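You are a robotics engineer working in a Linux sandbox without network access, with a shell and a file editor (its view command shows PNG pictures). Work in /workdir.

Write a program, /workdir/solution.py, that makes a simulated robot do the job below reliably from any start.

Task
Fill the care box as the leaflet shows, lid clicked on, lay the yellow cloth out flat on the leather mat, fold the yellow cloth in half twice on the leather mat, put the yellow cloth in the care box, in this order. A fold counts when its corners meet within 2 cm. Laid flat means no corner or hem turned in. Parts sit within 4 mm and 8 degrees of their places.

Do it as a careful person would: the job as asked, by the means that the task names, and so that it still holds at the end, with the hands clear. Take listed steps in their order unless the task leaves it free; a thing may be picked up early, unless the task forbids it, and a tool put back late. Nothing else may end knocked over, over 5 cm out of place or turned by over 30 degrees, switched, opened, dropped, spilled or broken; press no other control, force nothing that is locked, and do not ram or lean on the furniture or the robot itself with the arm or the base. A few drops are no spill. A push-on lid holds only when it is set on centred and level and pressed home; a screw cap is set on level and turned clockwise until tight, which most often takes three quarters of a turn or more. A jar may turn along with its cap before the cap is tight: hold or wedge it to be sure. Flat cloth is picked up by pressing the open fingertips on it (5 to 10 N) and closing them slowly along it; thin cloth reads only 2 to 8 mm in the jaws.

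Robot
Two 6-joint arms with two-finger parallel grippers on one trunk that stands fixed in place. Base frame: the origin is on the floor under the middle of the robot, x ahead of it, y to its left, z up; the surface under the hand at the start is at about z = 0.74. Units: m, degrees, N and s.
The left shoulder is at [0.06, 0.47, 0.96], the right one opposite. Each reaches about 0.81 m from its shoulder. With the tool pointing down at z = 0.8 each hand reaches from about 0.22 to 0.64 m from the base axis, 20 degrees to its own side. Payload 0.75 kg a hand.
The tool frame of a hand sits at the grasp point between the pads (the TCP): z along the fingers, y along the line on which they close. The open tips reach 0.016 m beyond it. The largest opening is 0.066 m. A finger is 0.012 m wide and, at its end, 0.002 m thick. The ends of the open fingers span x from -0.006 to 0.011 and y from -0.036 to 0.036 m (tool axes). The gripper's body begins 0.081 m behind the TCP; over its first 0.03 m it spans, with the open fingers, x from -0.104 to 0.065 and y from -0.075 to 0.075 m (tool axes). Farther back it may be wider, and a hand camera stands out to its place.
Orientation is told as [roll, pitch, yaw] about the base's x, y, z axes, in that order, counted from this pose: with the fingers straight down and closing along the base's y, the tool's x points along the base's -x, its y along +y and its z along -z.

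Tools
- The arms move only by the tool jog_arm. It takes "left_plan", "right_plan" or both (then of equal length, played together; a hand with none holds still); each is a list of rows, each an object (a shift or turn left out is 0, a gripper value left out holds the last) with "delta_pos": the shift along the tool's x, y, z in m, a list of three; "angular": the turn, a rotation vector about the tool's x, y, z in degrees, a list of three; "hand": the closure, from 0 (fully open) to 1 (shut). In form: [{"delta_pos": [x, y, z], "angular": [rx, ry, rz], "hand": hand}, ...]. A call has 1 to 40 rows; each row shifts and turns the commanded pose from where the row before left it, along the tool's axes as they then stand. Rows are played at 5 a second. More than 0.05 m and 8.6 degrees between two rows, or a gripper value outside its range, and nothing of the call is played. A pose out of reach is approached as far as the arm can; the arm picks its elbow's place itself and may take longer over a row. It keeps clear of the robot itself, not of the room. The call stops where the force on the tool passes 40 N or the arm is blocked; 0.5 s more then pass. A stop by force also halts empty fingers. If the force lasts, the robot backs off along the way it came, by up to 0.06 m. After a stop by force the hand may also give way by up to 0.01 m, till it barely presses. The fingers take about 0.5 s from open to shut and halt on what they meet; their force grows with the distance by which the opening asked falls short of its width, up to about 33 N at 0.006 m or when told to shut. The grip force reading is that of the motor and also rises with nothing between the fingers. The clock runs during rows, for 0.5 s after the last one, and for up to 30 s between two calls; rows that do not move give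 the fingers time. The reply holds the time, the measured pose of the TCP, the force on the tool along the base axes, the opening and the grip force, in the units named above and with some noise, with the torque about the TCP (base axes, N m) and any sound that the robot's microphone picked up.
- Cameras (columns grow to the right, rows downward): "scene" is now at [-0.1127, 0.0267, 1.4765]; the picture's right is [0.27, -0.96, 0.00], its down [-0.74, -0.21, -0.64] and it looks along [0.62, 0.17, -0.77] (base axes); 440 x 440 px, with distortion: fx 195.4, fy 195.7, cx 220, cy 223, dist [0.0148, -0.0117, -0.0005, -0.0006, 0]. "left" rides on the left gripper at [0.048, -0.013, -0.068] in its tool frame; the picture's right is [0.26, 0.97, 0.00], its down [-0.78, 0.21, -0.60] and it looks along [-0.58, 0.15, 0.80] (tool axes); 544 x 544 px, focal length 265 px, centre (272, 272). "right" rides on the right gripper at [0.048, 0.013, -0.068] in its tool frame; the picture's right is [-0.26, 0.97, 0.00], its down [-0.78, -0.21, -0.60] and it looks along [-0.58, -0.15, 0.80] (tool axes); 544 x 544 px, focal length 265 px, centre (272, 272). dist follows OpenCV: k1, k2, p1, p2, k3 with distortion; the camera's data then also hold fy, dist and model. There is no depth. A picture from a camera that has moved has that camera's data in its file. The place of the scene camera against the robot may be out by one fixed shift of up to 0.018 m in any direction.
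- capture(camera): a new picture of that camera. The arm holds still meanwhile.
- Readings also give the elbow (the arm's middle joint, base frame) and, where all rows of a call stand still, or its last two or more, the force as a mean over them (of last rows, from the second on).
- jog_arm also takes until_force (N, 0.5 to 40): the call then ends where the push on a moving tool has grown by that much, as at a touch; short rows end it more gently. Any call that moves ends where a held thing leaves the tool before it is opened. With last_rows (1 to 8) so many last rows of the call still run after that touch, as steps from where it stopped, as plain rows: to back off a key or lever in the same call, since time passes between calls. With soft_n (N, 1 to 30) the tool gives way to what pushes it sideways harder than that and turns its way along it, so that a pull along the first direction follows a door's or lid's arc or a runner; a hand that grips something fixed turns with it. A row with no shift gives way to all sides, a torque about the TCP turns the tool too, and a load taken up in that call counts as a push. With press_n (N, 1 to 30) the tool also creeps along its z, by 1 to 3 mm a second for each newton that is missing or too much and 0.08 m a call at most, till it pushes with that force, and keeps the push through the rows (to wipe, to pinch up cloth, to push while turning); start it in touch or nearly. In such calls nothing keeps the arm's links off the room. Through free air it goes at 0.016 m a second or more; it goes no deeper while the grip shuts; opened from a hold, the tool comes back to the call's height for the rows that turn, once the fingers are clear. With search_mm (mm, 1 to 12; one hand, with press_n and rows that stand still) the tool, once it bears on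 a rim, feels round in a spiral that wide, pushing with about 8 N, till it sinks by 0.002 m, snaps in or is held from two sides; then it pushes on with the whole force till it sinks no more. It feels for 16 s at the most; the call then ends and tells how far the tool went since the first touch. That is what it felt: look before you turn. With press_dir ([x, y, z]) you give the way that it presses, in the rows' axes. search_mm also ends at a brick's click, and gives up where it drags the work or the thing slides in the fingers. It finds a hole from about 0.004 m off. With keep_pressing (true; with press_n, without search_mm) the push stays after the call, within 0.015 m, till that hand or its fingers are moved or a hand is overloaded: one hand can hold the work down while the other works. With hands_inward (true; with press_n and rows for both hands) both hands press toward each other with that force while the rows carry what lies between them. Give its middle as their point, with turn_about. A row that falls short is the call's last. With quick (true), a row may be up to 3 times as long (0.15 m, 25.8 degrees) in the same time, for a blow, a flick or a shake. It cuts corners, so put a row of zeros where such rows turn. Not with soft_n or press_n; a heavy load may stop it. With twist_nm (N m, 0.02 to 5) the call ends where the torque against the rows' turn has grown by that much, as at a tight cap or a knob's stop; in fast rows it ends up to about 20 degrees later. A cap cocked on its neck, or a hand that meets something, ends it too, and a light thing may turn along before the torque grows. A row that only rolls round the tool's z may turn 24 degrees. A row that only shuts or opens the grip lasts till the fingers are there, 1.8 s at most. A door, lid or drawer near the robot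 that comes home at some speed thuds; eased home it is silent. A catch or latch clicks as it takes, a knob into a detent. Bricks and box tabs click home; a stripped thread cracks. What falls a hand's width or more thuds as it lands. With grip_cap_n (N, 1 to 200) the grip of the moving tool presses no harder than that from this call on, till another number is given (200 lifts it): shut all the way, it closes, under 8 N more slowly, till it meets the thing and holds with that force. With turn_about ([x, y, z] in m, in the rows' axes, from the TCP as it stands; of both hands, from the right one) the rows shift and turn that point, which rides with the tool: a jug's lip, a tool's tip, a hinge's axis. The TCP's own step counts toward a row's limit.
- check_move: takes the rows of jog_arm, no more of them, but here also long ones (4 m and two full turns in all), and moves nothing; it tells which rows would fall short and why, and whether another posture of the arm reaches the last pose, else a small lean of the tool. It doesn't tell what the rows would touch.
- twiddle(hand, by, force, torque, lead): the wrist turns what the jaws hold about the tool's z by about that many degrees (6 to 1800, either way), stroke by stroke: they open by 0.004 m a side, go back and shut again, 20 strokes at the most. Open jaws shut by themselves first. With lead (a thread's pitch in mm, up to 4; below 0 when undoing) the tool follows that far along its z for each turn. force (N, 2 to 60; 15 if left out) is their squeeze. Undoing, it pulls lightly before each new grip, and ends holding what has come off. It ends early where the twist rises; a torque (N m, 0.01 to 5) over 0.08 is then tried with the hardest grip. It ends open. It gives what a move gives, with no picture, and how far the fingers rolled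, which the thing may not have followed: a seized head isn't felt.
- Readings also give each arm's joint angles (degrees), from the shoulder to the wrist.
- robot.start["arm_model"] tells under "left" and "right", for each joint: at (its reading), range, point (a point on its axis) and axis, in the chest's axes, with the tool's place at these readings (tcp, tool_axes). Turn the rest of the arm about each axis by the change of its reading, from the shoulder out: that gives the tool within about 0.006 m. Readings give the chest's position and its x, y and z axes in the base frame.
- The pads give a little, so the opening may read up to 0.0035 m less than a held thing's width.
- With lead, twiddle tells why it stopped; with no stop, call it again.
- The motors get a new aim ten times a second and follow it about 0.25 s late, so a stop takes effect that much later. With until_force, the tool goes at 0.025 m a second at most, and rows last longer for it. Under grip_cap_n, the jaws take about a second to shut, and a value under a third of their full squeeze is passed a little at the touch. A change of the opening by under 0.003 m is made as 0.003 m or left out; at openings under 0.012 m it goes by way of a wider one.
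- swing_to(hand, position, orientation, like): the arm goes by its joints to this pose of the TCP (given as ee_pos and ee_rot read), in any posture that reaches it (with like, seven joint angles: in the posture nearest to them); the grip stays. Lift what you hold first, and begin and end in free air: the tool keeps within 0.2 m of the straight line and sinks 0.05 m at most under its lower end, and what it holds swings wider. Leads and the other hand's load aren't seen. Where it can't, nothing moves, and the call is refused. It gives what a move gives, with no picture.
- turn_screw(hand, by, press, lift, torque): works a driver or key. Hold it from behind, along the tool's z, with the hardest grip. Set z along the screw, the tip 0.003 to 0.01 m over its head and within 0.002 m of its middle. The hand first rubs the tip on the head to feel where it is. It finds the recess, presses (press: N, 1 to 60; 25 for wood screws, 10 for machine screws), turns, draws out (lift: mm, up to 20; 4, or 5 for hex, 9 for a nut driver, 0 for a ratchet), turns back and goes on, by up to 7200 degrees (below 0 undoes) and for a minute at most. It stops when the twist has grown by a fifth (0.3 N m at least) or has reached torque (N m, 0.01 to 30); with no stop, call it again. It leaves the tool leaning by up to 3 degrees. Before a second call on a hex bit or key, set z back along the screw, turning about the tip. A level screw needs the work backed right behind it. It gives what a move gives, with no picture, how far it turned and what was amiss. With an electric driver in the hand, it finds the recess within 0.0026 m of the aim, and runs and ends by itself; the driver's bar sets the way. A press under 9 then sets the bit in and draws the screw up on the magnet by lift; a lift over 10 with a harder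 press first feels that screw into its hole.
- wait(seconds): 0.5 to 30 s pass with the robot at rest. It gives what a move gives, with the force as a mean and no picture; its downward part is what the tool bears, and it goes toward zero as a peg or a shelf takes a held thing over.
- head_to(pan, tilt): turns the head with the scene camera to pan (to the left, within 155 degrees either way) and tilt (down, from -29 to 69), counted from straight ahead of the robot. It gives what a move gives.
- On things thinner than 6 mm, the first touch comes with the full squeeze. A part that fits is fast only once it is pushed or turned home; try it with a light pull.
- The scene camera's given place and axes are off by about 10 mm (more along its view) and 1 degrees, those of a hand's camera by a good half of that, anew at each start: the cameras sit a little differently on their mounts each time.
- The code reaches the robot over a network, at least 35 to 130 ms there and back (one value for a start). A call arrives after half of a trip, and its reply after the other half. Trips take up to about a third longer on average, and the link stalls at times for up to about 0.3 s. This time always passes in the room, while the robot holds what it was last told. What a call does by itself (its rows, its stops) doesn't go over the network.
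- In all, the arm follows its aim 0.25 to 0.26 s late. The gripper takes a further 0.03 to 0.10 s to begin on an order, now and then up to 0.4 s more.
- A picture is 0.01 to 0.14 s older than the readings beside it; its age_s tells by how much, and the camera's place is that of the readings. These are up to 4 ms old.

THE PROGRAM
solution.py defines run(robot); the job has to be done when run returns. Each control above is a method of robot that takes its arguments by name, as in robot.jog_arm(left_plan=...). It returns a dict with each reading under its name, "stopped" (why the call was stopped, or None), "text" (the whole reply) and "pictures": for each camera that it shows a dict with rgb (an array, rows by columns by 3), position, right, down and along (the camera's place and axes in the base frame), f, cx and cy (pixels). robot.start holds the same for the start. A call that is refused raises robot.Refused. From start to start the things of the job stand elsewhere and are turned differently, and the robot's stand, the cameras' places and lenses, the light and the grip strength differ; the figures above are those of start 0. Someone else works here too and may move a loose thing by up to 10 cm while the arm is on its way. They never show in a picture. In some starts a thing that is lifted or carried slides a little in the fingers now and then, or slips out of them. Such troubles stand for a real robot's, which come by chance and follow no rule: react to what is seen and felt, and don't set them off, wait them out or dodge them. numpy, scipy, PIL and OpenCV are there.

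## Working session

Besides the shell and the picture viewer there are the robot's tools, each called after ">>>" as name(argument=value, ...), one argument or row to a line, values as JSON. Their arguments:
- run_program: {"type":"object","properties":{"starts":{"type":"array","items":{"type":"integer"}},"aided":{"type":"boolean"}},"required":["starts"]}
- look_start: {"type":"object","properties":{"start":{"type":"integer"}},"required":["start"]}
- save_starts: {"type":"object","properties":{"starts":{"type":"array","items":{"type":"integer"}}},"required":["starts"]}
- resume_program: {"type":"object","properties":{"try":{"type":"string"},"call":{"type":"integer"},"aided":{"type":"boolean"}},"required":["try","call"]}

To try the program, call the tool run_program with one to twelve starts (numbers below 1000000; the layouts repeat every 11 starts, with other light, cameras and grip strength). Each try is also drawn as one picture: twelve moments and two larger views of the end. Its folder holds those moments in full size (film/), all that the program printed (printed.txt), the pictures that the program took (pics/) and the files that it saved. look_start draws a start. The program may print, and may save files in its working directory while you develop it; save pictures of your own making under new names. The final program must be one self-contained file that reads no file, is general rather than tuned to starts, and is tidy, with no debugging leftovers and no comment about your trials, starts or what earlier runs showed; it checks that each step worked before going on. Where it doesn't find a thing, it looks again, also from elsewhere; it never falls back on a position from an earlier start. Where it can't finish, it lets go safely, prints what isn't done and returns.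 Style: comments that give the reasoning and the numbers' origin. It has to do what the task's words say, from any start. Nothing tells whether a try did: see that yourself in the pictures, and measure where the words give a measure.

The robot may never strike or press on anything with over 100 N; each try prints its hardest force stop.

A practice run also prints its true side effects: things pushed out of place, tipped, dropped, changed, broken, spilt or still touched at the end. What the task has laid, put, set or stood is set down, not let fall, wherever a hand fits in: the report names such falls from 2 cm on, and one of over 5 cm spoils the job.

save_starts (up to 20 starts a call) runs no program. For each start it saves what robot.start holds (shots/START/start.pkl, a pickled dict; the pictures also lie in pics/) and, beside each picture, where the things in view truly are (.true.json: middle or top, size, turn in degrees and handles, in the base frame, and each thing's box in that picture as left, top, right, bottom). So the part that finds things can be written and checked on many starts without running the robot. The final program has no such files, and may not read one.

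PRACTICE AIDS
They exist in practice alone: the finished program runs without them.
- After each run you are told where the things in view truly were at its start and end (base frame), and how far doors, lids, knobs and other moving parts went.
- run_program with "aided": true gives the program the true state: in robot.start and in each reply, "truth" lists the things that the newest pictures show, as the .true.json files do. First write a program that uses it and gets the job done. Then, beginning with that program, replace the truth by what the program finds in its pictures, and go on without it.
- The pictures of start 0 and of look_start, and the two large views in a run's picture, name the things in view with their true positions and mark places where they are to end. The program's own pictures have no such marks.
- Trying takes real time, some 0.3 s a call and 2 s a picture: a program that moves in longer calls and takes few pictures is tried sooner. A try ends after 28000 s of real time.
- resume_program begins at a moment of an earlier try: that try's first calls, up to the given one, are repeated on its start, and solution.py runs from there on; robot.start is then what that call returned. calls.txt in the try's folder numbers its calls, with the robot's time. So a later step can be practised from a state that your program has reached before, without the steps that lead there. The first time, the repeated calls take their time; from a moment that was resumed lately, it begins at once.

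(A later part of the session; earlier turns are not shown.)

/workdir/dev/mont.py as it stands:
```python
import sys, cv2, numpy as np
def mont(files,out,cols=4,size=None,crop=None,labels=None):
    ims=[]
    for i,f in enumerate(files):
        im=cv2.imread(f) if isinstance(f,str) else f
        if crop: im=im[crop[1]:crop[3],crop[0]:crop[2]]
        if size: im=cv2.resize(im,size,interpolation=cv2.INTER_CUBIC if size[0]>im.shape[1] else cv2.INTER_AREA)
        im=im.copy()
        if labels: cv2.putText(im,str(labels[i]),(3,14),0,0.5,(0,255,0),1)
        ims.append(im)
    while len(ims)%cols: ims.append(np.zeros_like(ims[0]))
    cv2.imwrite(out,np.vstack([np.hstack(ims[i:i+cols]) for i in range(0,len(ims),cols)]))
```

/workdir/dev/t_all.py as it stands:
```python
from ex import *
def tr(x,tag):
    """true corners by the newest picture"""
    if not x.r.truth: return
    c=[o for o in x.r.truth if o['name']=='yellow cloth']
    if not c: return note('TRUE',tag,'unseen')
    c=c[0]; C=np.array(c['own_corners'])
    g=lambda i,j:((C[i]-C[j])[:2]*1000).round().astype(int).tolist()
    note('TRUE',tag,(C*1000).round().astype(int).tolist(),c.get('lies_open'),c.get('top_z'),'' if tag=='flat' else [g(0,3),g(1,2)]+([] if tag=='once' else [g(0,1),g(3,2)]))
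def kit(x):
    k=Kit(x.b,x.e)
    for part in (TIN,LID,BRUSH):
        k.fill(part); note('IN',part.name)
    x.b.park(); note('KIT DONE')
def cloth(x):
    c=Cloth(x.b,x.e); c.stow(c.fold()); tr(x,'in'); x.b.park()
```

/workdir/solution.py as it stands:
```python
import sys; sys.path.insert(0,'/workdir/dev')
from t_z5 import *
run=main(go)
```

View /workdir/dev/m.png

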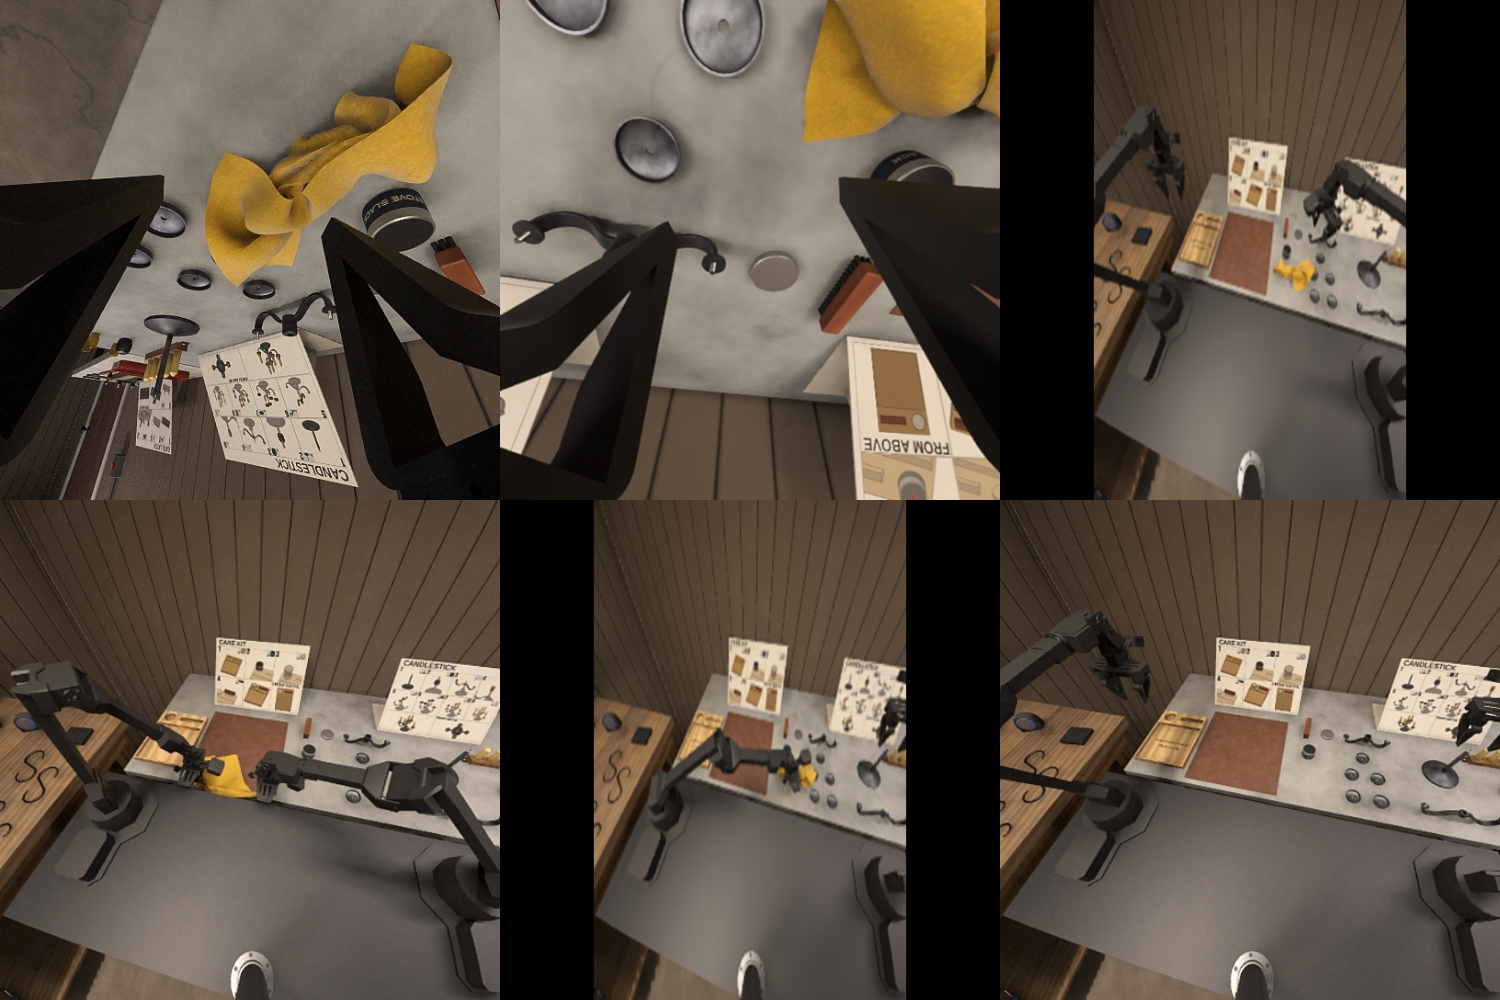

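```bash
cd /workdir; for r in 159 160 161 162 163; do for d in runs/${r}_*; do awk -v n=${d#runs/} '/P mid/{m=$0; sub(/.*D \[[^]]*\]/,"",m)} / twice /{s=$3} /P end/{e=$0; sub(/.*P end A \[[^]]*\]/,"",e); gsub(/, /,",",m); gsub(/, /,",",e); sub(/start/,"",n); print n, "mid",m,"| end",e,s}' $d/notes.txt; done; done | cut -c1-140
```

```text
159_0 mid  B [17,-9,1] C [13,-11,2] 762 | end  D [-3,-1] B [18,-14,0] C [18,-15,1] 757 0.249
159_10 mid  B [-1,-4,1] C [-9,-17,6] 758 | end  D [-5,0] B [4,-4,0] C [5,-5,1] 758 0.236
159_11 mid  B [-49,-43,38] C [-45,-21,15] 785 | end  D [-4,-18] B [3,1,5] C [-20,-11,10] 759 0.255
159_12 mid  B [1,-6,11] C [-3,-10,16] 760 | end  D [-1,-3] B [8,-4,3] C [8,-5,4] 757 0.241
159_16 mid  B [0,-3,0] C [-17,-12,1] 765 | end  D [-3,1] B [2,-3,2] C [5,-6,2] 761 0.242
159_2 mid  B [2,-1,3] C [-20,-31,29] 773 | end  D [-2,1] B [5,-3,4] C [10,-5,6] 759 0.244
159_3 mid  B [-18,4,4] C [-21,2,4] 765 | end  D [-3,-3] B [-11,4,1] C [-7,1,1] 758 0.242
159_5 mid  B [-4,8,5] C [-24,-41,27] 771 | end  D [-3,1] B [0,4,2] C [5,-1,4] 760 0.243
159_6 mid  B [0,-2,5] C [-7,-25,22] 768 | end  D [-5,0] B [4,-1,1] C [7,-8,1] 763 0.243
159_8 mid  B [-22,-58,30] C [-15,-42,0] 781 | end  D [-4,0] B [-4,6,3] C [3,-2,1] 765 0.246
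159_9 mid  B [-13,12,1] C [-38,-12,17] 771 | end  D [-2,-9] B [-9,11,2] C [-15,6,2] 760 0.242
160_22 mid  B [-5,-3,3] C [-5,-7,3] 757 | end  D [-1,0] B [-1,-2,2] C [0,-6,2] 757 0.230
160_23 mid  B [-15,-50,12] C [-19,-17,8] 768 | end  D [-2,0] B [-4,-28,2] C [11,-5,1] 763 0.247
160_25 mid  B [-57,-51,1] C [-9,-40,2] 760 | end  D [-1,0] B [-63,-60,0] C [6,-33,-1] 759 0.259
160_26 mid  B [-22,-56,38] C [-9,-50,29] 786 | end  D [-6,3] B [-18,31,0] C [17,10,1] 785 0.245
160_28 mid  B [2,-1,11] C [5,-26,5] 765 | end  D [-3,1] B [3,-1,4] C [12,-11,3] 762 0.248
160_29 mid  CB [-1,-3] 774 | end  D [-74,85] B [-13,149,-6] C [-10,150,-5] 773 0.275
160_31 mid  B [0,-8,14] C [-5,-58,2] 775 | end  D [-2,-2] B [22,-19,4] C [14,-44,0] 762 0.259
160_33 mid  B [7,-5,-1] C [6,-10,-1] 759 | end  D [-3,-1] B [8,-7,1] C [9,-12,1] 763 0.243
161_10 mid  B [-12,3,8] C [54,-153,-7] 775 | end  D [-3,3] B [-20,0,3] C [61,-141,-4] 769 0.321
161_16 mid  B [-71,17,-2] C [-17,26,-2] 766 | end  D [-3,3] B [-60,19,-1] C [14,31,-1] 765 0.259
161_2 mid  B [-12,30,4] C [-9,11,13] 774 | end  D [-4,3] B [-10,29,-1] C [-5,25,-1] 763 0.250
161_5 mid  B [-90,-75,17] C [18,-115,-1] 776 | end  D [1,-2] B [-66,-30,16] C [19,-102,-1] 769 0.289
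161_6 mid  B [-39,-93,8] C [-32,-152,20] 780 | end  D [-4,1] B [38,-7,4] C [54,-50,-1] 764 0.295
163_1 mid  B [8,-3,1] C [10,-9,0] 767 | end  D [-4,-1] B [11,-6,0] C [16,-11,0] 760 0.247
163_12 mid  B [-19,15,19] C [-11,0,12] 776 | end  D [-7,3] B [-17,18,3] C [-1,3,5] 765 0.250
163_16 mid  B [19,6,12] C [20,-10,9] 776 | end  D [-5,1] B [19,5,4] C [28,-9,1] 765 0.267
163_22 mid  B [-5,25,0] C [4,9,2] 761 | end  D [-6,8] B [-5,24,0] C [13,12,-1] 760 0.259
163_23 mid  B [19,-24,29] C [6,-16,12] 778 | end  D [-3,-4] B [15,15,3] C [23,3,3] 761 0.264
163_25 mid  B [-57,-54,0] C [-9,-13,2] 772 | end  D [-2,-5] B [-56,-59,-1] C [8,-10,-1] 763 0.245
163_29 mid  B [-43,-101,20] C [-62,-179,-4] 777 | end  D [0,-2] B [-64,-88,18] C [-70,-181,-2] 770 0.242
163_31 mid  B [13,10,5] C [-6,-63,27] 772 | end  D [-4,-4] B [18,6,0] C [14,4,6] 760 0.257
163_5 mid  B [3,9,5] C [7,-1,3] 766 | end  D [-6,1] B [10,14,2] C [20,5,0] 765 0.257
163_9 mid  B [-59,-68,-1] C [31,-147,-2] 775 | end  D [-2,-3] B [-61,-74,0] C [18,-151,-1] 773 0.285
```

```bash
cd /workdir; ls -t dev/t_*.py | head -60 | tr '\n' ' '; cat dev/ex.py; grep -n "def probe" -A32 dev/lib.py
```

```text
dev/t_z5.py dev/t_z4.py dev/t_z3.py dev/t_z2.py dev/t_z1.py dev/t_w.py dev/t_x2.py dev/t_y1.py dev/t_x1.py dev/t_w9.py dev/t_w8.py dev/t_w7.py dev/t_w5.py dev/t_w6.py dev/t_w4.py dev/t_v9.py dev/t_w3.py dev/t_w2.py dev/t_w1.py dev/t_v7.py dev/t_v8.py dev/t_v6.py dev/t_v5.py dev/t_v4.py dev/t_f1.py dev/t_v3.py dev/t_tri.py dev/t_v2.py dev/t_v1.py dev/t_all.py dev/t_pl.py dev/t_st.py dev/t_two.py dev/t_tent.py dev/t_ip.py dev/t_f2.py dev/t_eg.py dev/t_sp.py dev/t_z.py dev/t_in.py dev/t_kit.py dev/t_reg.py dev/t_k2.py dev/t_box.py dev/t_drag.py dev/t_flip.py dev/t_id3.py dev/t_id2.py dev/t_id.py dev/t_r.py dev/t_q.py dev/t_p.py dev/t_items.py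 dev/t_i.py dev/t_k.py dev/t_l.py dev/t_s.py dev/t_x.py dev/t_c.py dev/t_o.py """dev harness: Body+Eyes with logging, and state kept for resume_program"""
import sys; sys.path.insert(0,'/workdir/dev')
from lib import *
import lib,os,re,traceback
START=int(re.search(r'start(\d+)',os.getcwd()).group(1)) if 'start' in os.getcwd() else -1
class Rec:
    def __init__(s,robot): s.r=robot; s.start=robot.start; s.Refused=robot.Refused; s.pics=[]; s.state=robot.start; s.truth=None; s.tag=''; s.n=0; s.last={}
    def capture(s,camera):
        r=s.r.capture(camera=camera); s.n+=1; pic=r['pictures'][camera]; pic['cam']=camera; pic['tag']=s.tag or ' '.join(f.name for f in traceback.extract_stack()[-5:-2] if f.name not in('go','run','shoot'))[-22:]; pic['n']=s.n
        pic['state']={k:v for k,v in s.state.items() if k not in('pictures','truth','text')}
        pic['truth']=s.truth=r.get('truth'); s.pics.append(pic); return r
    def __getattr__(s,k):
        f=getattr(s.r,k)
        def g(**a):
            s.n+=1; s.state=f(**a)
            if s.state.get('stopped') and 'until_force' not in a and 'search_mm' not in a: note('STOP',s.n,s.state['stopped'].split(';')[0][8:90])
            odd=[l for l in s.state.get('text','').split('\n') if l and not l.startswith(('left','right','chest','head','time','heard','stopped','stops so far'))and 'stops so far' not in l]
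            if odd and not s.state.get('stopped'): note('TEXT',odd,[k for k in s.state if not k.startswith(('left','right','chest','head','t','pic','stopped'))])
            if s.state.get('heard'): note('HEARD',s.n,s.state['heard'])
            return s.state
        return g
def calstate(e): return dict(off={h:e.body.arms[h].offsets for h in HANDS},cams={n:(c.error,c.grey,getattr(c,'mount',None)) for n,c in e.cameras.items()},fingers={n:c.fingers for n,c in e.cameras.items()},mat=e.mat,box=e.box)
def restore(c,arms,cams):
    for h in HANDS: arms[h].offsets=c['off'][h]
    for n,(a,b,m) in c['cams'].items(): cams[n].error=a; cams[n].grey=b; cams[n].mount=m
    for n,f in c.get('fingers',{}).items(): cams[n].fingers=f
class LBody(Body):
    def play(s,plans,**o):
        before={h:s.reading(h) for h in plans}; cmd={h:s.command[h] for h in plans}
        r=Body.play(s,plans,**o)
        s.__dict__.setdefault('log',[]).extend(dict(h=h,n=s.robot.n,cmd=cmd[h],before=before[h],read=s.reading(h),o=o,stop=r,rows=len(plans[h])) for h in plans)
        return r
    def settle(s,*hands,**k):
        n=s.robot.n; m0=[s.aim[h][0]-s.pose(h)[0] for h in hands]; Body.settle(s,*hands,**k)
        s.__dict__.setdefault('slog',[]).extend((h,s.robot.n-n,m,s.aim[h][0]-s.pose(h)[0],k) for h,m in zip(hands,m0))
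class X:
    def __init__(s,robot,survey=False):
        s0=pickle.load(open('/workdir/shots/0/start.pkl','rb'))
        if len(robot.start.get('pictures',{}))<3:
            st=dict(robot.start)
            if 'left_ee_pos' not in st: st=dict(robot.wait(seconds=0.5))
            st['arm_model']=s0['arm_model']; st['pictures']=s0['pictures']; robot.start=st
        s.r=REC[0]=Rec(robot); lib.print=note; s.b=LBody(s.r); s.e=Eyes(s.b); f=f'/workdir/dev/cal/{START}.pkl'
        if os.path.exists(f) and not survey:
            c=pickle.load(open(f,'rb')); restore(c,s.b.arms,s.e.cameras); s.e.mat=c['mat']; s.e.box=c['box']
            for h in HANDS: s.b.resync(h)
            s.b.park() if robot.start['time']==0 else 0
            if robot.start['time']==0: s.b.state=s.r.head_to(pan=12,tilt=53)
        else:
            s.e.survey(); pickle.dump(calstate(s.e),open(f,"wb"))
    def cap(s,cam,tag=''):
        s.r.tag=tag; v=View(s.r.capture(camera=cam)['pictures'][cam],s.e.cameras[cam]); s.r.tag=''; return v
    def T(s,name): return T(s.r.truth,name)
    def cloth(s,tag=''):
        s.cap('scene',tag); c=s.T('yellow cloth'); C=np.array(c['own_corners'])
        print(s.r.n,tag,'cloth',(C*1000).round().astype(int).tolist(),c.get('lies_open'),c.get('top_z'),{k:v for k,v in c.items() if k not in('own_corners','lies_open','top_z','name','corners','box','centre')} or '')
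        s.off=s.e.mat[:3]-np.array([0.455,0.195+0.05*(START%11==8),0.742]); return C+s.off[:C.shape[1]]
    def st(s,h,tag=''):
        S=s.b.state; print(s.r.n,tag,h,'t',S['time'],'tip',s.b.fingertips(h),'F',S[h+'_wrist_force'],'w',S[h+'_width'],S[h+'_finger_force'],{k:v for k,v in S.items() if not k.startswith(('left','right','chest','head','t','pic','stopped'))} or '')
    def save(s): pickle.dump({'pics':s.r.pics,'start':s.r.start,'cal':calstate(s.e),'log':s.b.__dict__.get('log'),'slog':s.b.__dict__.get('slog')},open('data.pkl','wb'))
    def P(s,h,tip,yaw,least=0,R=None,level=False):
        tip=np.array(tip,float); R=s.b.arms[h].leaning(tip,yaw,level,least) if R is None else R; return tip-TIP*R[:,2],R
def main(go,**k):
    def run(robot):
        x=X(robot,**k)
        try: go(x)
        except Exception as e: note(traceback.format_exc()); print(repr(e))
        finally: x.save()
    return run
def pinch(x,h,p,yaw,w=0.036,zt=0.741,press=6,n=6,cap=False,R=None,least=0,roll=0,sweep=0,soft=None,tag='',gcap=200,wend=0.0):
    b=x.b; A=b.arms[h]; A.REACH=0.575; pos,R=x.P(h,at_height(p,zt),yaw,R=R,level=True,least=least); del A.REACH
    R=R@rot([np.radians(roll-sweep),0,0]); cx=0.004-0.0045*np.clip(R[2,0]/0.15,-1,1); pos=at_height(p,zt)-TIP*R[:,2]-cx*R[:,0]
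    b.travel(h,pos+0.03*UP,R,opening=w); b.move(h,(pos+0.012*UP,R),step=0.02); b.settle(h,within=0.001,tries=3)
    b.move(h,(pos+0.001*UP,R),step=0.01)
    o=dict(press_n=press,press_dir=(R.T@-UP).tolist())
    if soft: o['soft_n']=soft
    b.play({h:[{}]*5},**o)
    a=b.pose(h)[1]; t0=b.fingertips(h)+cx*a[:,0]; F=b.state[h+'_wrist_force'][2]
    if cap==True: x.cap(h,'pressed')
    o.pop('soft_n',0); w0=b.width(h)
    rows=[{'hand':float(1-(wend+(w0-wend)*(1-k/n))/MAX_OPEN)} for k in range(1,n+1)]; o['grip_cap_n']=gcap
    if sweep:
        for r in rows[:n*2//3]: r['angular']=[2*sweep/(n*2//3),0,0]
        o['turn_about']=[0,0,TIP]
    if b.play({h:rows},**o): b.play({h:[rows[-1],{}]},**o)
    a2=b.pose(h)[1]
    print(x.r.n,tag,h[0],'tilt %.0f roll %.1f>%.1f'%(attitude_parts(R)[1],-np.degrees(a[2,1]),-np.degrees(a2[2,1])),(1000*(t0-at_height(p,zt))).round().astype(int),'F',F,'W',b.width(h),b.state[h+'_finger_force'])
    if cap: x.cap(h,tag or 'closed')
    return 0.0007<b.width(h)<0.025
def tipdir(x,view,c,z=0.742,r=0.03):
    """dev: direction in which the corner at c points, from the cloth mask"""
    a=np.arange(0,360,3.); P=at_height(c,z)+r*np.stack([heading(t) for t in a]); m=sample(view.mask('cloth'),view.project(P))
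    v=(m[:,None]*np.stack([heading(t) for t in a])).sum(0); return bearing(-v),m.mean()*360
def pickyaw(x,h,p,d):
    out=x.b.arms[h].outward(p); return min((d+180,d),key=lambda y:abs(wrap(y-out))-(40 if y==d+180 else 0))
def release(x,hands,w=0.03,up=0.05):
    b=x.b; b.set_opening(hands,w,3)
    b.play({h:b.rows(h,b.line(h,b.aim[h],(b.aim[h][0]+up*UP,b.aim[h][1]),0.015)) for h in hands})

def getcorner(x,h,c,dist=0.22):
    v=x.e.look(h,at_height(c,0.742),dist); cs=seen_corners(v,Area.around(c,0.12,0.0007),0.742)
    k=min(cs,key=lambda k:norm((k.tip-at_height(c,0.742))[:2])); print('corner',k.tip,[round(bearing(a)) for a in k.hems],np.round(k.lengths,3)); return k
def hempinch(x,h,k,i,w=0.05,along=None,inn=0.012,**o):
    p=k.tip+(along or w/2+0.009)*k.hems[i]+inn*k.hems[1-i]; yaw=bearing(k.hems[i])+90; out=x.b.arms[h].outward(p)
    yaw=out+wrap(yaw-out,180); return pinch(x,h,p,yaw,w=w,**o)
def two(x,xx,z,yc,d,yl=0,yr=0): return {'left':x.P('left',[xx,yc+d/2,z],yl),'right':x.P('right',[xx,yc-d/2,z],yr)}

def mk(C,i):
    """corner object from true corners"""
    t=at_height(C[i],0.743); return Corner(t,[unit(at_height(C[(i+d)%4]-C[i],0)) for d in(1,-1)],[.3,.3])
def top(x,tag,c=(0.41,0.19),dist=0.42):
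    x.b.park('right'); x.r.tag=tag; v=x.e.look('left',at_height(c,0.74),dist,yaw=0,tilt=-8); x.r.tag=''; return v
def slide(x,h,p0,p1,zt=0.744,press=4,w=0.0,yaw=None,tag=''):
    b=x.b; A=b.arms[h]; A.REACH=0.57; p0=at_height(p0,zt); p1=at_height(p1,zt)
    yaw=A.outward(p0) if yaw is None else yaw
    far=max((p0,p1),key=lambda p:norm((p-A.shoulder)[:2])); R=A.leaning(far,yaw,w>0); del A.REACH
    cx=0.004-0.0045*np.clip(R[2,0]/0.15,-1,1); pos=p0-TIP*R[:,2]-cx*R[:,0]
    b.travel(h,pos+0.03*UP,R,opening=w); b.move(h,(pos+0.008*UP,R),step=0.02); b.settle(h,within=0.002,tries=2); b.move(h,(pos+0.001*UP,R),step=0.01)
    o=dict(press_n=press,press_dir=(R.T@-UP).tolist()); n=int(np.ceil(norm(p1-p0)/0.006))
    b.play({h:[{}]*3+[{'delta_pos':(R.T@(p1-p0)/n).tolist()}]*n},**o)
    t=b.fingertips(h)+cx*R[:,0]; print(x.r.n,tag,'slide miss',(1000*(t-p1)).round(),b.state[h+'_wrist_force'])
    b.shift(h,0.03*UP,step=0.015)
def nextjob():
    f='/workdir/dev/queue.txt'; L=[l for l in open(f).read().split('\n') if l.strip()]
    open(f,'w').write('\n'.join(L[1:])); print('JOB',L[0]); return eval('dict(%s)'%L[0])
def laydown(x,hands,v,theta,L=0.135,end=0.012,drag=0.0,log=True,top=0.165,back=0,th0=0):
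    """hands hold a crest; lift, then lay down moving along v"""
    b=x.b; p0={h:(b.fingertips(h),b.pose(h)[1]) for h in hands}; ax=np.cross(UP,v)
    def at(d,z,th=0):
        g={}
        for h in hands:
            R=rot(np.radians(th)*ax)@p0[h][1]; g[h]=(p0[h][0]+(d-back*(z!=top or d!=0))*v+z*UP-TIP*R[:,2],R)
        return g
    def go(*way,step):
        if len(hands)==2: b.move_both(*way,step=step)
        else: b.move(hands[0],*[w[hands[0]] for w in way],step=step)
    go(at(0,top),step=0.015)
    if log: x.cloth('up')
    go(at(1e-6,top-0.005,th0),*[at(0.01+(L+drag-0.01)*t,L+(end-L)*t,th0+(theta-th0)*t) for t in np.linspace(0,1,6)],step=0.012)
    print('lag',[((b.aim[h][0]-b.pose(h)[0])*1000).round().tolist() for h in hands],[b.width(h) for h in hands])
    if log: x.cloth('down')
def letgo(x,hands,w=0.02,back=0.04):
    b=x.b; b.set_opening(hands,w,3)
    b.play({h:b.rows(h,b.line(h,b.aim[h],(b.aim[h][0]-back*b.aim[h][1][:,2],b.aim[h][1]),0.012)) for h in hands})
def gaps(C,pairs): print('gaps',[((C[i]-C[j])[:2]*1000).round().astype(int).tolist() for i,j in pairs])
def scoop(x,h,p,d,lean=45,w=0.025,run=0.035,before=0.012,press=5,zt=0.742,flip=False,cap=True,close=True,step=0.004,spin=0,tag=''):
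    """lower finger slides on the mat along d, starting `before` ahead of edge point p"""
    b=x.b; d=unit(at_height(d,0)); out=b.arms[h].outward(p); yaw=out+wrap(bearing(d)+90-out,180)+180*flip
    R=attitude(yaw+spin,lean,bearing(d)); s=-np.sign(R[2,1])
    off=np.array([0.004,s*(w/2+0.002),TIP]); pos=at_height(p,zt)-before*d-R@off
    b.travel(h,pos+0.02*UP,R,opening=w); b.move(h,(pos+0.008*UP,R),step=0.02); b.settle(h,within=0.002,tries=2); b.move(h,(pos+0.001*UP,R),step=0.01)
    o=dict(press_n=press,press_dir=(R.T@-UP).tolist()); n=int(np.ceil(run/step))
    b.play({h:[{}]*3+[{'delta_pos':(R.T@d*run/n).tolist()}]*n},**o)
    a,A=b.pose(h); print('scoop',tag,((a+A@off-at_height(p,zt))*1000).round(),b.state[h+'_wrist_force'])
    if cap: x.cap(h,tag)
    if not close: return
    n=4; b.play({h:[{'hand':float(1-w*(1-k/n)/MAX_OPEN),'delta_pos':[0,s*w/2/n*0.9,0]} for k in range(1,n+1)]+[{}]}); print('W',b.width(h)); b.resync(h)

def quiet(x):
    x.cap('scene','q'); return np.array(x.T('yellow cloth')['own_corners'])+x.e.mat[:3]-np.array([0.455,0.195+0.05*(START%11==8),0.742])
def edgegrip(x,h,p,d,w=0.044,gap=0.004,pin=0.0,press=8,zt=0.743,roll=1.5,gcap=5,n=6,flip=False,lean=0,cap=True,tag=''):
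    """outer finger on the mat `gap` outside edge point p, inner finger on the cloth; d points inward"""
    b=x.b; A=b.arms[h]; d=unit(at_height(d,0)); out=A.outward(p); yaw=out+wrap(bearing(d)+90-out,180)+180*flip
    c=at_height(p,zt)+(w/2-gap)*d; A.REACH=0.575; R=A.leaning(c,yaw,True,lean); del A.REACH
    R=rot(np.radians(-roll)*np.cross(UP,d))@R; cx=0.004-0.0045*np.clip(R[2,0]/0.15,-1,1); pos=c-TIP*R[:,2]-cx*R[:,0]
    b.travel(h,pos+0.03*UP,R,opening=w); b.move(h,(pos+0.012*UP,R),step=0.02); b.settle(h,within=0.001,tries=3); b.move(h,(pos+0.001*UP,R),step=0.01)
    o=dict(press_n=press,press_dir=(R.T@-UP).tolist()); b.play({h:[{}]*5},**o); t0=b.fingertips(h)+cx*R[:,0]
    if cap: x.cap(h,'pressed')
    w0=b.width(h); rows=[{'hand':float(1-w0*(1-k/n)/MAX_OPEN),'delta_pos':(R.T@d*pin*w/2/n).tolist()} for k in range(1,n+1)]; o['grip_cap_n']=gcap
    if b.play({h:rows+[{}]},**o): b.play({h:[{'hand':1.0},{}]},**o)
    print(x.r.n,tag,h[0],'tilt %.0f'%attitude_parts(R)[1],(1000*(t0-c)).round(),'moved',(1000*(b.fingertips(h)+cx*R[:,0]-t0)@d).round(),'W',b.width(h),b.state[h+'_finger_force'])
    if cap: x.cap(h,'closed')
    return 0.0007<b.width(h)<0.025
def carry(x,h,p1,R1,height,n=10,step=0.015):
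    b=x.b; p0,R0=b.fingertips(h),b.pose(h)[1]; way=[]; rv=rot_vec(R1@R0.T)
    for t in np.linspace(0,1,n+1)[1:]:
        R=rot(rv*t)@R0; p=p0+(p1-p0)*(1-np.cos(np.pi*t))/2+height*np.sin(np.pi*t)*UP; way.append((p-TIP*R[:,2],R))
    return way
def spin(x,h,c0,c1,yaw0,by,w=0.066,press=4,zt=0.75):
    b=x.b; R=attitude(yaw0); pos=at_height(c0,zt)+TIP*UP-0.004*R[:,0]
    b.travel(h,pos+0.03*UP,R,opening=w); b.move(h,(pos+0.008*UP,R),step=0.02); b.settle(h,within=0.002,tries=2); b.move(h,(pos,R),step=0.01)
    n=int(np.ceil(max(abs(by)/6,norm(np.subtract(c1,c0)[:2])/0.006))); rows=[{}]*3; d=at_height(np.subtract(c1,c0),0)/n
    for k in range(n): rows.append({'delta_pos':(attitude(yaw0+by*k/n).T@d).tolist(),'angular':[0,0,-by/n]})
    b.play({h:rows},press_n=press); print('spin',b.fingertips(h),np.round(attitude_parts(b.pose(h)[1])),b.state[h+'_wrist_force'])
    b.shift(h,0.04*UP,step=0.015)
6:def probe(tag):
7-    r=REC[0]; r.tag='probe '+tag; r.capture(camera='scene'); r.tag=''
8-    c=[o for o in r.truth or [] if o['name']=='yellow cloth']
9-    if c:
10-        C=np.array(c[0]['own_corners'])*1000; g=lambda i,j:(C[i]-C[j]).round().astype(int).tolist(); note('   P',tag,'A',C[0,:2].round().astype(int).tolist(),'D',g(3,0)[:2],*(('CB',g(2,1)[:2]) if abs(C[0]-C[1]).max()>150 else ('B',g(1,0),'C',g(2,0))),round(1000*c[0]['top_z']))
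11-def snap(tag,h='left'):
12-    r=REC[0]; r.tag='snap '+tag; r.capture(camera=h); r.tag=''
13-def tell(tag,s):
14-    mm=lambda a:(1000*np.array(a)).round().astype(int).tolist()
15-    c=[o for o in REC[0].truth or [] if o['name']=='yellow cloth']; t=''
16-    if c:
17-        c=c[0]; C=np.array(c['own_corners'])[:,:2]; d=np.linalg.norm(C[:,None]-C,axis=2); u=np.sort(d[np.triu_indices(4,1)])
18-        t='TRUE %s z%d '%(c.get('lies_open'),1000*c['top_z'])+str(mm([d[0,2],d[1,3]] if tag=='taut' else u if tag=='flat' else u[:2] if tag in('once','spun') else u))
19-    note(tag,'%.3f'%s.share,mm(s.sides),mm(s.diagonals),s.angles.round().astype(int).tolist(),mm(s.centre[:2]),round(s.yaw),t)
20-for f in sorted(glob.glob('/workdir/src/[a-y]_*.py')): exec(compile(open(f).read(),f,'exec'))
21-np.set_printoptions(precision=3,suppress=True,linewidth=200)
22-sys.path.insert(0,'/workdir/dev')
23-from mont import mont
24-def load(run): return pickle.load(open(glob.glob(f'/workdir/runs/{run}/data.pkl')[0],'rb'))
25-def T(truth,name): return [o for o in truth if o['name']==name][0]
26-def rd(st,h): return np.array(st[h+'_ee_pos']),Rotation.from_euler('xyz',st[h+'_ee_rot'],degrees=True).as_matrix()@FINGERS_DOWN
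27-def setup(d):
28-    st=d['start']; arms={h:Arm(h,st) for h in HANDS}
29-    cams={h:Camera(st['pictures'][h],arms[h],rd(st,h)) for h in HANDS}; cams['scene']=Camera(st['pictures']['scene'])
30-    return arms,cams
31-def draw(view,pts=(),scale=2,cols=((0,255,0),(0,0,255),(255,0,0),(255,255,0))):
32-    im=cv2.resize(np.clip(view.rgb[...,::-1],0,255).astype(np.uint8),None,fx=scale,fy=scale,interpolation=cv2.INTER_CUBIC)
33-    for P,c in zip(pts,cols):
34-        for p in np.reshape(P,(-1,2)):
35-            if np.all(abs(p)<2000): cv2.circle(im,tuple(np.round(((p+0.5)*scale-0.5)*16).astype(int)),int(12*scale**0.5),c,-1,cv2.LINE_AA,4)
36-    return im
37-def views(run):
38-    d=load(run); arms,cams=setup(d); c=d['cal']
```

```bash
cd /workdir; ls -lt dev/*.py | head -14; for r in 159 160 161 162 163 164 165; do f=$(ls -d runs/${r}_* | head -1); echo $r $(grep import $f/solution.py | tail -1) $(stat -c %y $f/solution.py | cut -c12-19); done; cat dev/t_x2.py; for r in 159 165; do for d in runs/${r}_*; do echo ${d#runs/} $(grep -m1 ' once ' $d/notes.txt | cut -c1-10 >/dev/null; grep -m1 -E '^[0-9]+ once' $d/notes.txt | cut -d' ' -f3-7,14-16) $(grep -m1 'P once' $d/notes.txt | cut -d' ' -f7-) $(grep -m1 'P shut' $d/notes.txt | cut -d' ' -f7-) $(grep -m1 'P landed' $d/notes.txt | cut -d' ' -f7-) $(grep -m1 EDGE $d/notes.txt| cut -d' ' -f6-); done; done | sed 's/, /,/g'
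```

```text
-rw-r--r-- 1 agent agent  3607 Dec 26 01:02 dev/t_z5.py
-rw-r--r-- 1 agent agent  2872 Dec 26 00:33 dev/t_z4.py
-rw-r--r-- 1 agent agent 33281 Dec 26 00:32 dev/i_cloth_163.py
-rw-r--r-- 1 agent agent  1200 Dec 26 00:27 dev/q4.py
-rw-r--r-- 1 agent agent  2102 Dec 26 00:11 dev/t_z3.py
-rw-r--r-- 1 agent agent   796 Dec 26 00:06 dev/t_z2.py
-rw-r--r-- 1 agent agent  1390 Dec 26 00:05 dev/q3.py
-rw-r--r-- 1 agent agent   970 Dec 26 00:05 dev/q2.py
-rw-r--r-- 1 agent agent  4756 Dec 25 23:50 dev/t_z1.py
-rw-r--r-- 1 agent agent 32975 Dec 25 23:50 dev/i_cloth_160.py
-rw-r--r-- 1 agent agent   530 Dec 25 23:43 dev/q1.py
-rw-r--r-- 1 agent agent  1145 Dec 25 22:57 dev/o6.py
-rw-r--r-- 1 agent agent   246 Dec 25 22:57 dev/t_w.py
-rw-r--r-- 1 agent agent   868 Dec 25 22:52 dev/o5.py
159 from t_x2 import dev pics runs shots solution.py src start0 22:28:39
160 from t_w import dev pics runs shots solution.py src start0 22:58:52
161 from t_z1 import dev pics runs shots solution.py src start0 23:51:06
162 from t_z2 import dev pics runs shots solution.py src start0 00:07:18
163 from t_z3 import dev pics runs shots solution.py src start0 00:11:39
164 from t_z4 import dev pics runs shots solution.py src start0 00:34:13
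165 from t_z5 import dev pics runs shots solution.py src start0 01:03:23
from t_all import *
def go(x):
    Cloth.find_pair=None
    c=Cloth(x.b,x.e)
    Kit(x.b,x.e).place_box()
    Cloth.is_flat=lambda self,s: s.share>0.88
    s=c.lay_out(True,2)
    Sheet.is_rectangle=lambda *a:True
    s=c.fold_twice(c.fold_once(s))
    C=np.array(T(x.r.truth,'yellow cloth')['own_corners'])
    if np.linalg.norm(C[:,None]-C,axis=2).max()<0.035: c.stow(s)
159_start0 0.481 [135,293,146,285] [389,181] 2 A [458,327] D [-3,-1] CB [-1,-5] 759 A [459,330] D [-4,-1] CB [-6,-5] 762 A [458,339] D [-3,0] B [-6,-82,21] C [-9,-85,20] 783 15.9 -0.5
159_start1
159_start10 0.483 [139,292,147,288] [396,180] 0 A [467,324] D [-5,0] CB [0,-2] 757 A [467,323] D [-5,1] CB [-6,-1] 761 A [467,319] D [-5,1] B [-22,-71,27] C [-36,-72,36] 781 -2.4 0.8
159_start11 0.514 [155,291,147,294] [389,170] -4 A [467,318] D [-1,-14] CB [-35,-13] 757 A [469,315] D [-2,-13] CB [-41,9] 759 A [472,320] D [-3,-14] B [-62,-83,1] C [-65,-53,24] 779 3.3 4.0
159_start12 0.491 [139,297,146,286] [385,185] -1 A [462,326] D [-2,-4] CB [-3,-6] 756 A [462,326] D [-2,-4] CB [-8,-6] 762 A [453,327] D [-2,-3] B [-5,-69,19] C [-9,-71,16] 783 -1.5 3.9
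159_start16 0.485 [139,293,148,290] [393,182] -1 A [464,320] D [-4,1] CB [-1,-2] 758 A [465,319] D [-4,2] CB [-8,-1] 772 A [463,332] D [-3,2] B [-5,-74,13] C [-20,-78,21] 782 14.2 1.7
159_start2 0.485 [141,292,146,288] [396,176] 1 A [456,326] D [-3,2] CB [2,0] 755 A [456,326] D [-3,2] CB [-10,0] 763 A [451,339] D [-3,2] B [-10,-84,13] C [-17,-80,14] 783 15.4 1.6
159_start3 0.483 [141,297,146,281] [386,186] 2 A [452,333] D [-4,-3] CB [3,-4] 757 A [454,333] D [-4,-3] CB [-11,-1] 774 A [465,337] D [-4,-3] B [-47,-91,44] C [-61,-86,27] 790 9.4 -0.9
159_start5 0.493 [144,294,146,290] [392,179] 0 A [458,323] D [-2,2] CB [0,2] 751 A [458,323] D [-2,2] CB [-15,5] 759 A [461,332] D [-2,3] B [-26,-69,44] C [-29,-69,16] 792 13.0 -2.0
159_start6 0.488 [142,294,147,289] [388,182] 0 A [457,328] D [-4,0] CB [2,-2] 757 A [457,328] D [-4,0] CB [0,-2] 762 A [449,341] D [-4,0] B [-7,-82,8] C [-7,-80,8] 795 12.8 4.4
159_start8 0.489 [140,294,147,291] [386,219] 1 A [457,361] D [-5,2] CB [0,1] 755 A [457,361] D [-5,2] CB [-1,0] 763 A [452,367] D [-5,2] B [-6,-71,12] C [-9,-51,4] 783 3.8 5.7
159_start9 0.493 [140,292,148,299] [390,178] 3 A [451,329] D [-3,-7] CB [-11,-10] 758 A [451,331] D [-3,-7] CB [-15,-5] 768 A [457,332] D [-3,-7] B [-36,-81,13] C [-41,-75,14] 797 6.4 2.0
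165_start16 0.474 [137,291,140,287] [394,180] -1 A [460,321] D [-4,-1] CB [-3,-1] 765 A [460,321] D [-4,-1] CB [-13,3] 764 A [447,343] D [-3,-2] B [2,-85,16] C [-6,-88,24] 788 15.6 10.4 []
165_start2 0.488 [140,291,145,290] [394,179] 2 A [453,328] D [-7,4] CB [3,2] 754 A [456,329] D [-9,6] CB [18,3] 769 A [457,332] D [-8,6] B [-32,-66,40] C [-22,-42,47] 792 5.9 1.7 [-0.5]
165_start23 0.485 [139,293,148,290] [389,184] 0 A [463,322] D [-6,2] CB [4,2] 755 A [463,323] D [-6,1] CB [-7,-1] 783 A [447,335] D [-6,1] B [-6,-84,18] C [-3,-75,18] 781 9.5 8.5 []
165_start24
165_start25 0.494 [135,299,146,289] [383,183] -1 A [464,324] D [-3,-5] CB [-3,-6] 757 A [465,325] D [-4,-5] CB [2,2] 778 A [456,339] D [-3,-4] B [-23,-90,25] C [-15,-91,1] 779 7.4 9.7 []
165_start26 0.493 [140,294,148,297] [403,173] 2 A [463,319] D [-3,0] CB [-1,0] 755 A [463,319] D [-3,0] CB [-5,2] 764 A [458,323] D [-3,0] B [-5,-67,30] C [-3,-48,6] 795 -3.0 3.6 []
165_start27 0.491 [140,297,146,289] [388,181] 0 A [456,327] D [-4,-4] CB [1,-4] 755 A [456,327] D [-4,-4] CB [-5,-5] 763 A [435,355] D [-3,-4] B [15,-79,17] C [12,-85,15] 781 21.6 13.3 []
165_start29 0.492 [142,293,146,291] [392,174] 0 A [455,318] D [-5,2] CB [3,2] 754 A [455,318] D [-5,3] CB [3,0] 762 A [448,340] D [-6,1] B [-7,-89,13] C [-1,-82,14] 780 13.7 9.7 []
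165_start31 0.485 [142,293,146,282] [395,181] 0 A [461,327] D [-4,-4] CB [-19,-6] 758 A [461,327] D [-3,-5] CB [-7,10] 780 A [461,341] D [-3,-5] B [-38,-60,57] C [-34,-59,31] 804 8.7 6.0 [-1.5]
165_start32 0.490 [134,292,146,293] [386,167] 0 A [461,311] D [-4,-4] CB [-13,-4] 760 A [461,311] D [-4,-4] CB [-19,-2] 761 A [448,331] D [-3,-4] B [-5,-85,9] C [-16,-80,15] 785 13.4 5.4 []
165_start5 0.483 [138,294,145,291] [395,184] -1 A [466,324] D [-7,0] CB [0,-1] 757 A [467,323] D [-7,2] CB [-4,2] 766 A [448,347] D [-5,0] B [9,-71,8] C [2,-48,4] 780 17.3 10.0 []
165_start9 0.486 [137,295,146,293] [388,174] 0 A [455,320] D [-4,-2] CB [3,-3] 760 A [455,321] D [-3,-3] CB [-2,-5] 765 A [461,321] D [-4,-3] B [-40,-64,47] C [-36,-68,47] 791 3.6 -1.2 []
```

```bash
cd /workdir; ls -l dev/i_cloth_*; sed -n '/def moved_end/,/def is_packet/p' dev/i_cloth_160.py; for r in 160 163; do for d in runs/${r}_*; do echo ${d#runs/} $(grep -m1 'P once' $d/notes.txt | cut -d' ' -f7-9) $(grep -m1 'P landed' $d/notes.txt | cut -d' ' -f7-) $(grep -m1 EDGE $d/notes.txt| cut -d' ' -f6-) $(grep -m1 'P mid' $d/notes.txt | cut -d' ' -f7-); done; done | sed 's/, /,/g'; for d in runs/159_*; do grep -m1 'P mid' $d/notes.txt | cut -d' ' -f7-9; done | tr '\n' ' '
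```

```text
-rw-r--r-- 1 agent agent 30569 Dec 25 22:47 dev/i_cloth_159.py
-rw-r--r-- 1 agent agent 32975 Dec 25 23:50 dev/i_cloth_160.py
-rw-r--r-- 1 agent agent 33281 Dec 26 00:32 dev/i_cloth_163.py
-rw-r--r-- 1 agent agent 26058 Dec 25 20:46 dev/i_cloth_ctx16.py
-rw-r--r-- 1 agent agent 24125 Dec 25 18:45 dev/i_cloth_plough.py.bak
-rw-r--r-- 1 agent agent 27694 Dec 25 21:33 dev/i_cloth_tent17.py
-rw-r--r-- 1 agent agent 20185 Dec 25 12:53 dev/i_cloth_v1.txt
-rw-r--r-- 1 agent agent 21697 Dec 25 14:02 dev/i_cloth_v2.txt
-rw-r--r-- 1 agent agent 22618 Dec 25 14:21 dev/i_cloth_v3.txt
    def moved_end(self, point, corner, left):
        """How the strip's left end, beside the left hand, has moved: its shift to the left and ahead, and its turn.

        `point` was on the end's edge, and `corner` 0.006 inside it on the first fold.
        """
        view, across, ahead = self.eyes.shoot("left"), np.arange(-0.02, 0.03, 0.0005), np.cross(left, UP)

        def leaves_cloth(start, way):
            line = view.project(start + np.outer(across, way))
            cloth, mat = (sample(view.mask(name), line) > 0.5 for name in ("cloth", "reddish"))
            return across[np.flatnonzero(cloth[:-10] & ~cloth[1:-9] & mat[10:])[:1]]

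        found = [(along, edge) for along in np.arange(-0.05, 0.025, 0.005) for edge in leaves_cloth(point + along * ahead, left)]
        if len(found) < 8:
            return 0.0, 0.0, 0.0
        slope, shift = np.polyfit(*np.transpose(found), 1)
        nearer = leaves_cloth(corner + (shift + slope * (corner - point) @ ahead) * left, -ahead)
        note("   EDGE", round(1000 * shift, 1), round(np.degrees(slope), 1), (1000 * nearer).round(1))
        # The edge slants to the left as the strip turns to the left, most often about the near end of the new fold.
        return shift, -nearer[0] if len(nearer) else -slope * CLOTH_SIDE / 2, np.degrees(slope)

    def take_edge(self, sheet, where, step, opening):
        """Ploughs up the edge that `where` picks on a sheet, as (point, inward).  Returns the sheet as it lay."""
        for lower in (0.0, -0.001, 0.0015):
            if self.plough(*where(sheet), step + lower, opening):
                return sheet
            self.give_up_grip("left")
            sheet = self.look(sheet.centre, 0.34, sheet.centre[2] - self.z)
        raise Miss("the folded cloth was not gripped")

    def fold_twice(self, sheet):
        """Takes both layers at the right end and lays them on the left end."""
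        sheet = self.take_edge(sheet, lambda now: (now.edge(now.corners[1] - 0.07 * now.ahead, -now.left), now.left), 0.0035, 0.05)
        body, left, ahead, self.shape = self.body, sheet.left, sheet.ahead, "packet"
        probe("shut")
        snap("shut")
        start, axes = body.fingertips("left"), body.pose("left")[1]
        end = sheet.edge(sheet.corners[2] - 0.067 * ahead, left)
        goal = end - 0.042 * left + 0.016 * UP

        def on_arc(t, lean):
            tips = start + (goal - start) * (1 - np.cos(np.pi * t)) / 2 + 0.08 * np.sin(np.pi * t) * UP
            turned = rot(-np.radians(lean) * ahead) @ axes
            return {"left": (tips - TIP * turned[:, 2], turned)}

        # The lean in mid-air tips the loose corners over to the proper side.
        self.carry(*(on_arc(t, np.interp(t, [0, 0.45, 0.6], [0, 45, 0])) for t in np.linspace(0.05, 1, 20)), step=0.015)
        # The lower half may have been dragged along.  With the hand turned a little, its near corner is in the picture.
        pos, turned = on_arc(1, 0)["left"]
        self.carry({"left": (pos, about_z(12) @ turned)})
        body.settle("left", within=0.002, tries=2)
        probe("landed")
        snap("landed")
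        shift, along, turn = self.moved_end(end, sheet.edge(end - 0.006 * left, -ahead), left)
        goal = goal + shift * left + (along + np.radians(turn) * 0.042) * ahead
        left, ahead, axes = (about_z(turn) @ way for way in (left, ahead, axes))
        self.carry(on_arc(1, 0), on_arc(1, 49), step=0.01)
        self.unhand("left", left)
        sheet = self.look(sheet.centre + 0.07 * left, 0.28, 0.004)
        probe("mid")
        tell("laid", sheet)
        sheet = self.smooth(sheet)
        tell("twice", sheet)
        probe("end")
        if not self.is_packet(sheet):
            raise Miss("the second fold is uneven")
        return sheet

    def is_packet(self, sheet):
160_start22 A [456,329] A [451,335] D [-2,0] B [-3,-74,20] C [-4,-74,12] 779 0.5 5.2 [] A [451,335] D [-2,0] B [-5,-3,3] C [-5,-7,3] 757
160_start23 A [464,320] A [463,316] D [-4,0] B [-14,-57,4] C [-24,-28,33] 784 -6.0 1.2 [1.] A [463,315] D [-4,1] B [-15,-50,12] C [-19,-17,8] 768
160_start24 A [458,330]
160_start25 A [458,324] A [462,332] D [-2,-1] B [-59,-50,1] C [-16,-37,10] 769 11.3 -1.9 [-3.5] A [463,338] D [-3,-1] B [-57,-51,1] C [-9,-40,2] 760
160_start26 A [455,326] A [452,332] D [-6,2] B [-19,-62,40] C [-9,-63,28] 792 3.0 3.1 [] A [452,332] D [-6,2] B [-22,-56,38] C [-9,-50,29] 786
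160_start27 A [458,332]
160_start28 A [453,323] A [441,340] D [-2,2] B [7,-64,14] C [2,-40,13] 780 13.7 6.3 [9.] A [442,340] D [-2,2] B [2,-1,11] C [5,-26,5] 765
160_start29 A [454,318] A [486,177] D [-102,76] CB [-1,-3] 780 10.2 -0.6 [] A [478,179] D [-92,86] CB [-1,-3] 774
160_start30
160_start31 A [460,326] A [458,334] D [-3,-2] B [-19,-64,25] C [-20,-56,10] 785 9.5 -4.9 [-14.5] A [458,334] D [-3,-2] B [0,-8,14] C [-5,-58,2] 775
160_start32 A [455,326]
160_start33 A [464,326] A [453,342] D [-2,-1] B [-1,-85,7] C [0,-86,5] 779 14.1 2.2 [] A [453,343] D [-2,-2] B [7,-5,-1] C [6,-10,-1] 759
163_start0
163_start1 A [460,325] A [448,339] D [-4,-1] B [3,-83,19] C [6,-85,11] 798 11.3 4.6 [] A [448,338] D [-4,0] B [8,-3,1] C [10,-9,0] 767
163_start12 A [461,315] A [452,336] D [-6,3] B [18,-72,14] C [15,-77,7] 787 14.8 12.6 [] A [452,336] D [-6,3] B [-19,15,19] C [-11,0,12] 776
163_start16 A [459,325] A [450,346] D [-5,1] B [-13,-83,16] C [6,-79,12] 793 10.0 0.5 [] A [450,346] D [-5,1] B [19,6,12] C [20,-10,9] 776
163_start22 A [465,315] A [467,318] D [-5,9] B [-28,-66,40] C [-11,-63,37] 790 8.5 0.7 [-0.5] A [467,318] D [-5,9] B [-5,25,0] C [4,9,2] 761
163_start23 A [458,323] A [462,347] D [-4,-4] B [11,-74,24] C [2,-53,32] 782 13.4 2.8 [0.] A [462,348] D [-4,-5] B [19,-24,29] C [6,-16,12] 778
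163_start25 A [449,335] A [437,354] D [-2,-4] B [-45,-46,0] C [4,-31,23] 796 11.2 7.6 [] A [437,354] D [-3,-3] B [-57,-54,0] C [-9,-13,2] 772
163_start26
163_start29 A [455,317] A [454,321] D [-3,1] B [-41,-102,21] C [-61,-181,-4] 783 3.9 0.5 [] A [454,321] D [-3,1] B [-43,-101,20] C [-62,-179,-4] 777
163_start31 A [460,334] A [466,324] D [-4,-4] B [-21,-77,21] C [-19,-76,-1] 784 0.1 -1.0 [] A [465,324] D [-3,-4] B [13,10,5] C [-6,-63,27] 772
163_start5 A [457,326] A [436,346] D [-6,1] B [39,-55,13] C [32,-85,13] 780 10.4 16.1 [] A [435,346] D [-5,1] B [3,9,5] C [7,-1,3] 766
163_start9 A [461,328] A [452,344] D [-3,-2] B [-52,-67,0] C [36,-168,-2] 775 8.8 5.4 [] A [452,344] D [-3,-2] B [-59,-68,-1] C [31,-147,-2] 775
A [458, 339] A [467, 319] A [471, 320] A [453, 327] A [463, 332] A [451, 339] A [465, 337] A [461, 332] A [450, 341] A [452, 368] A [457, 332] 
```

```bash
cd /workdir; python3 dev/k5.py 165_start5,165_start16,165_start25,165_start29,165_start9 Wshut,Wlanded,mid 3 400 && python3 -c "
import cv2; im=cv2.imread('/workdir/dev/m.png'); print(im.shape); cv2.imwrite('/workdir/dev/m.png',cv2.resize(im,None,fx=0.85,fy=0.85,interpolation=cv2.INTER_AREA))"
```

```text
(2000, 1200, 3)
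```

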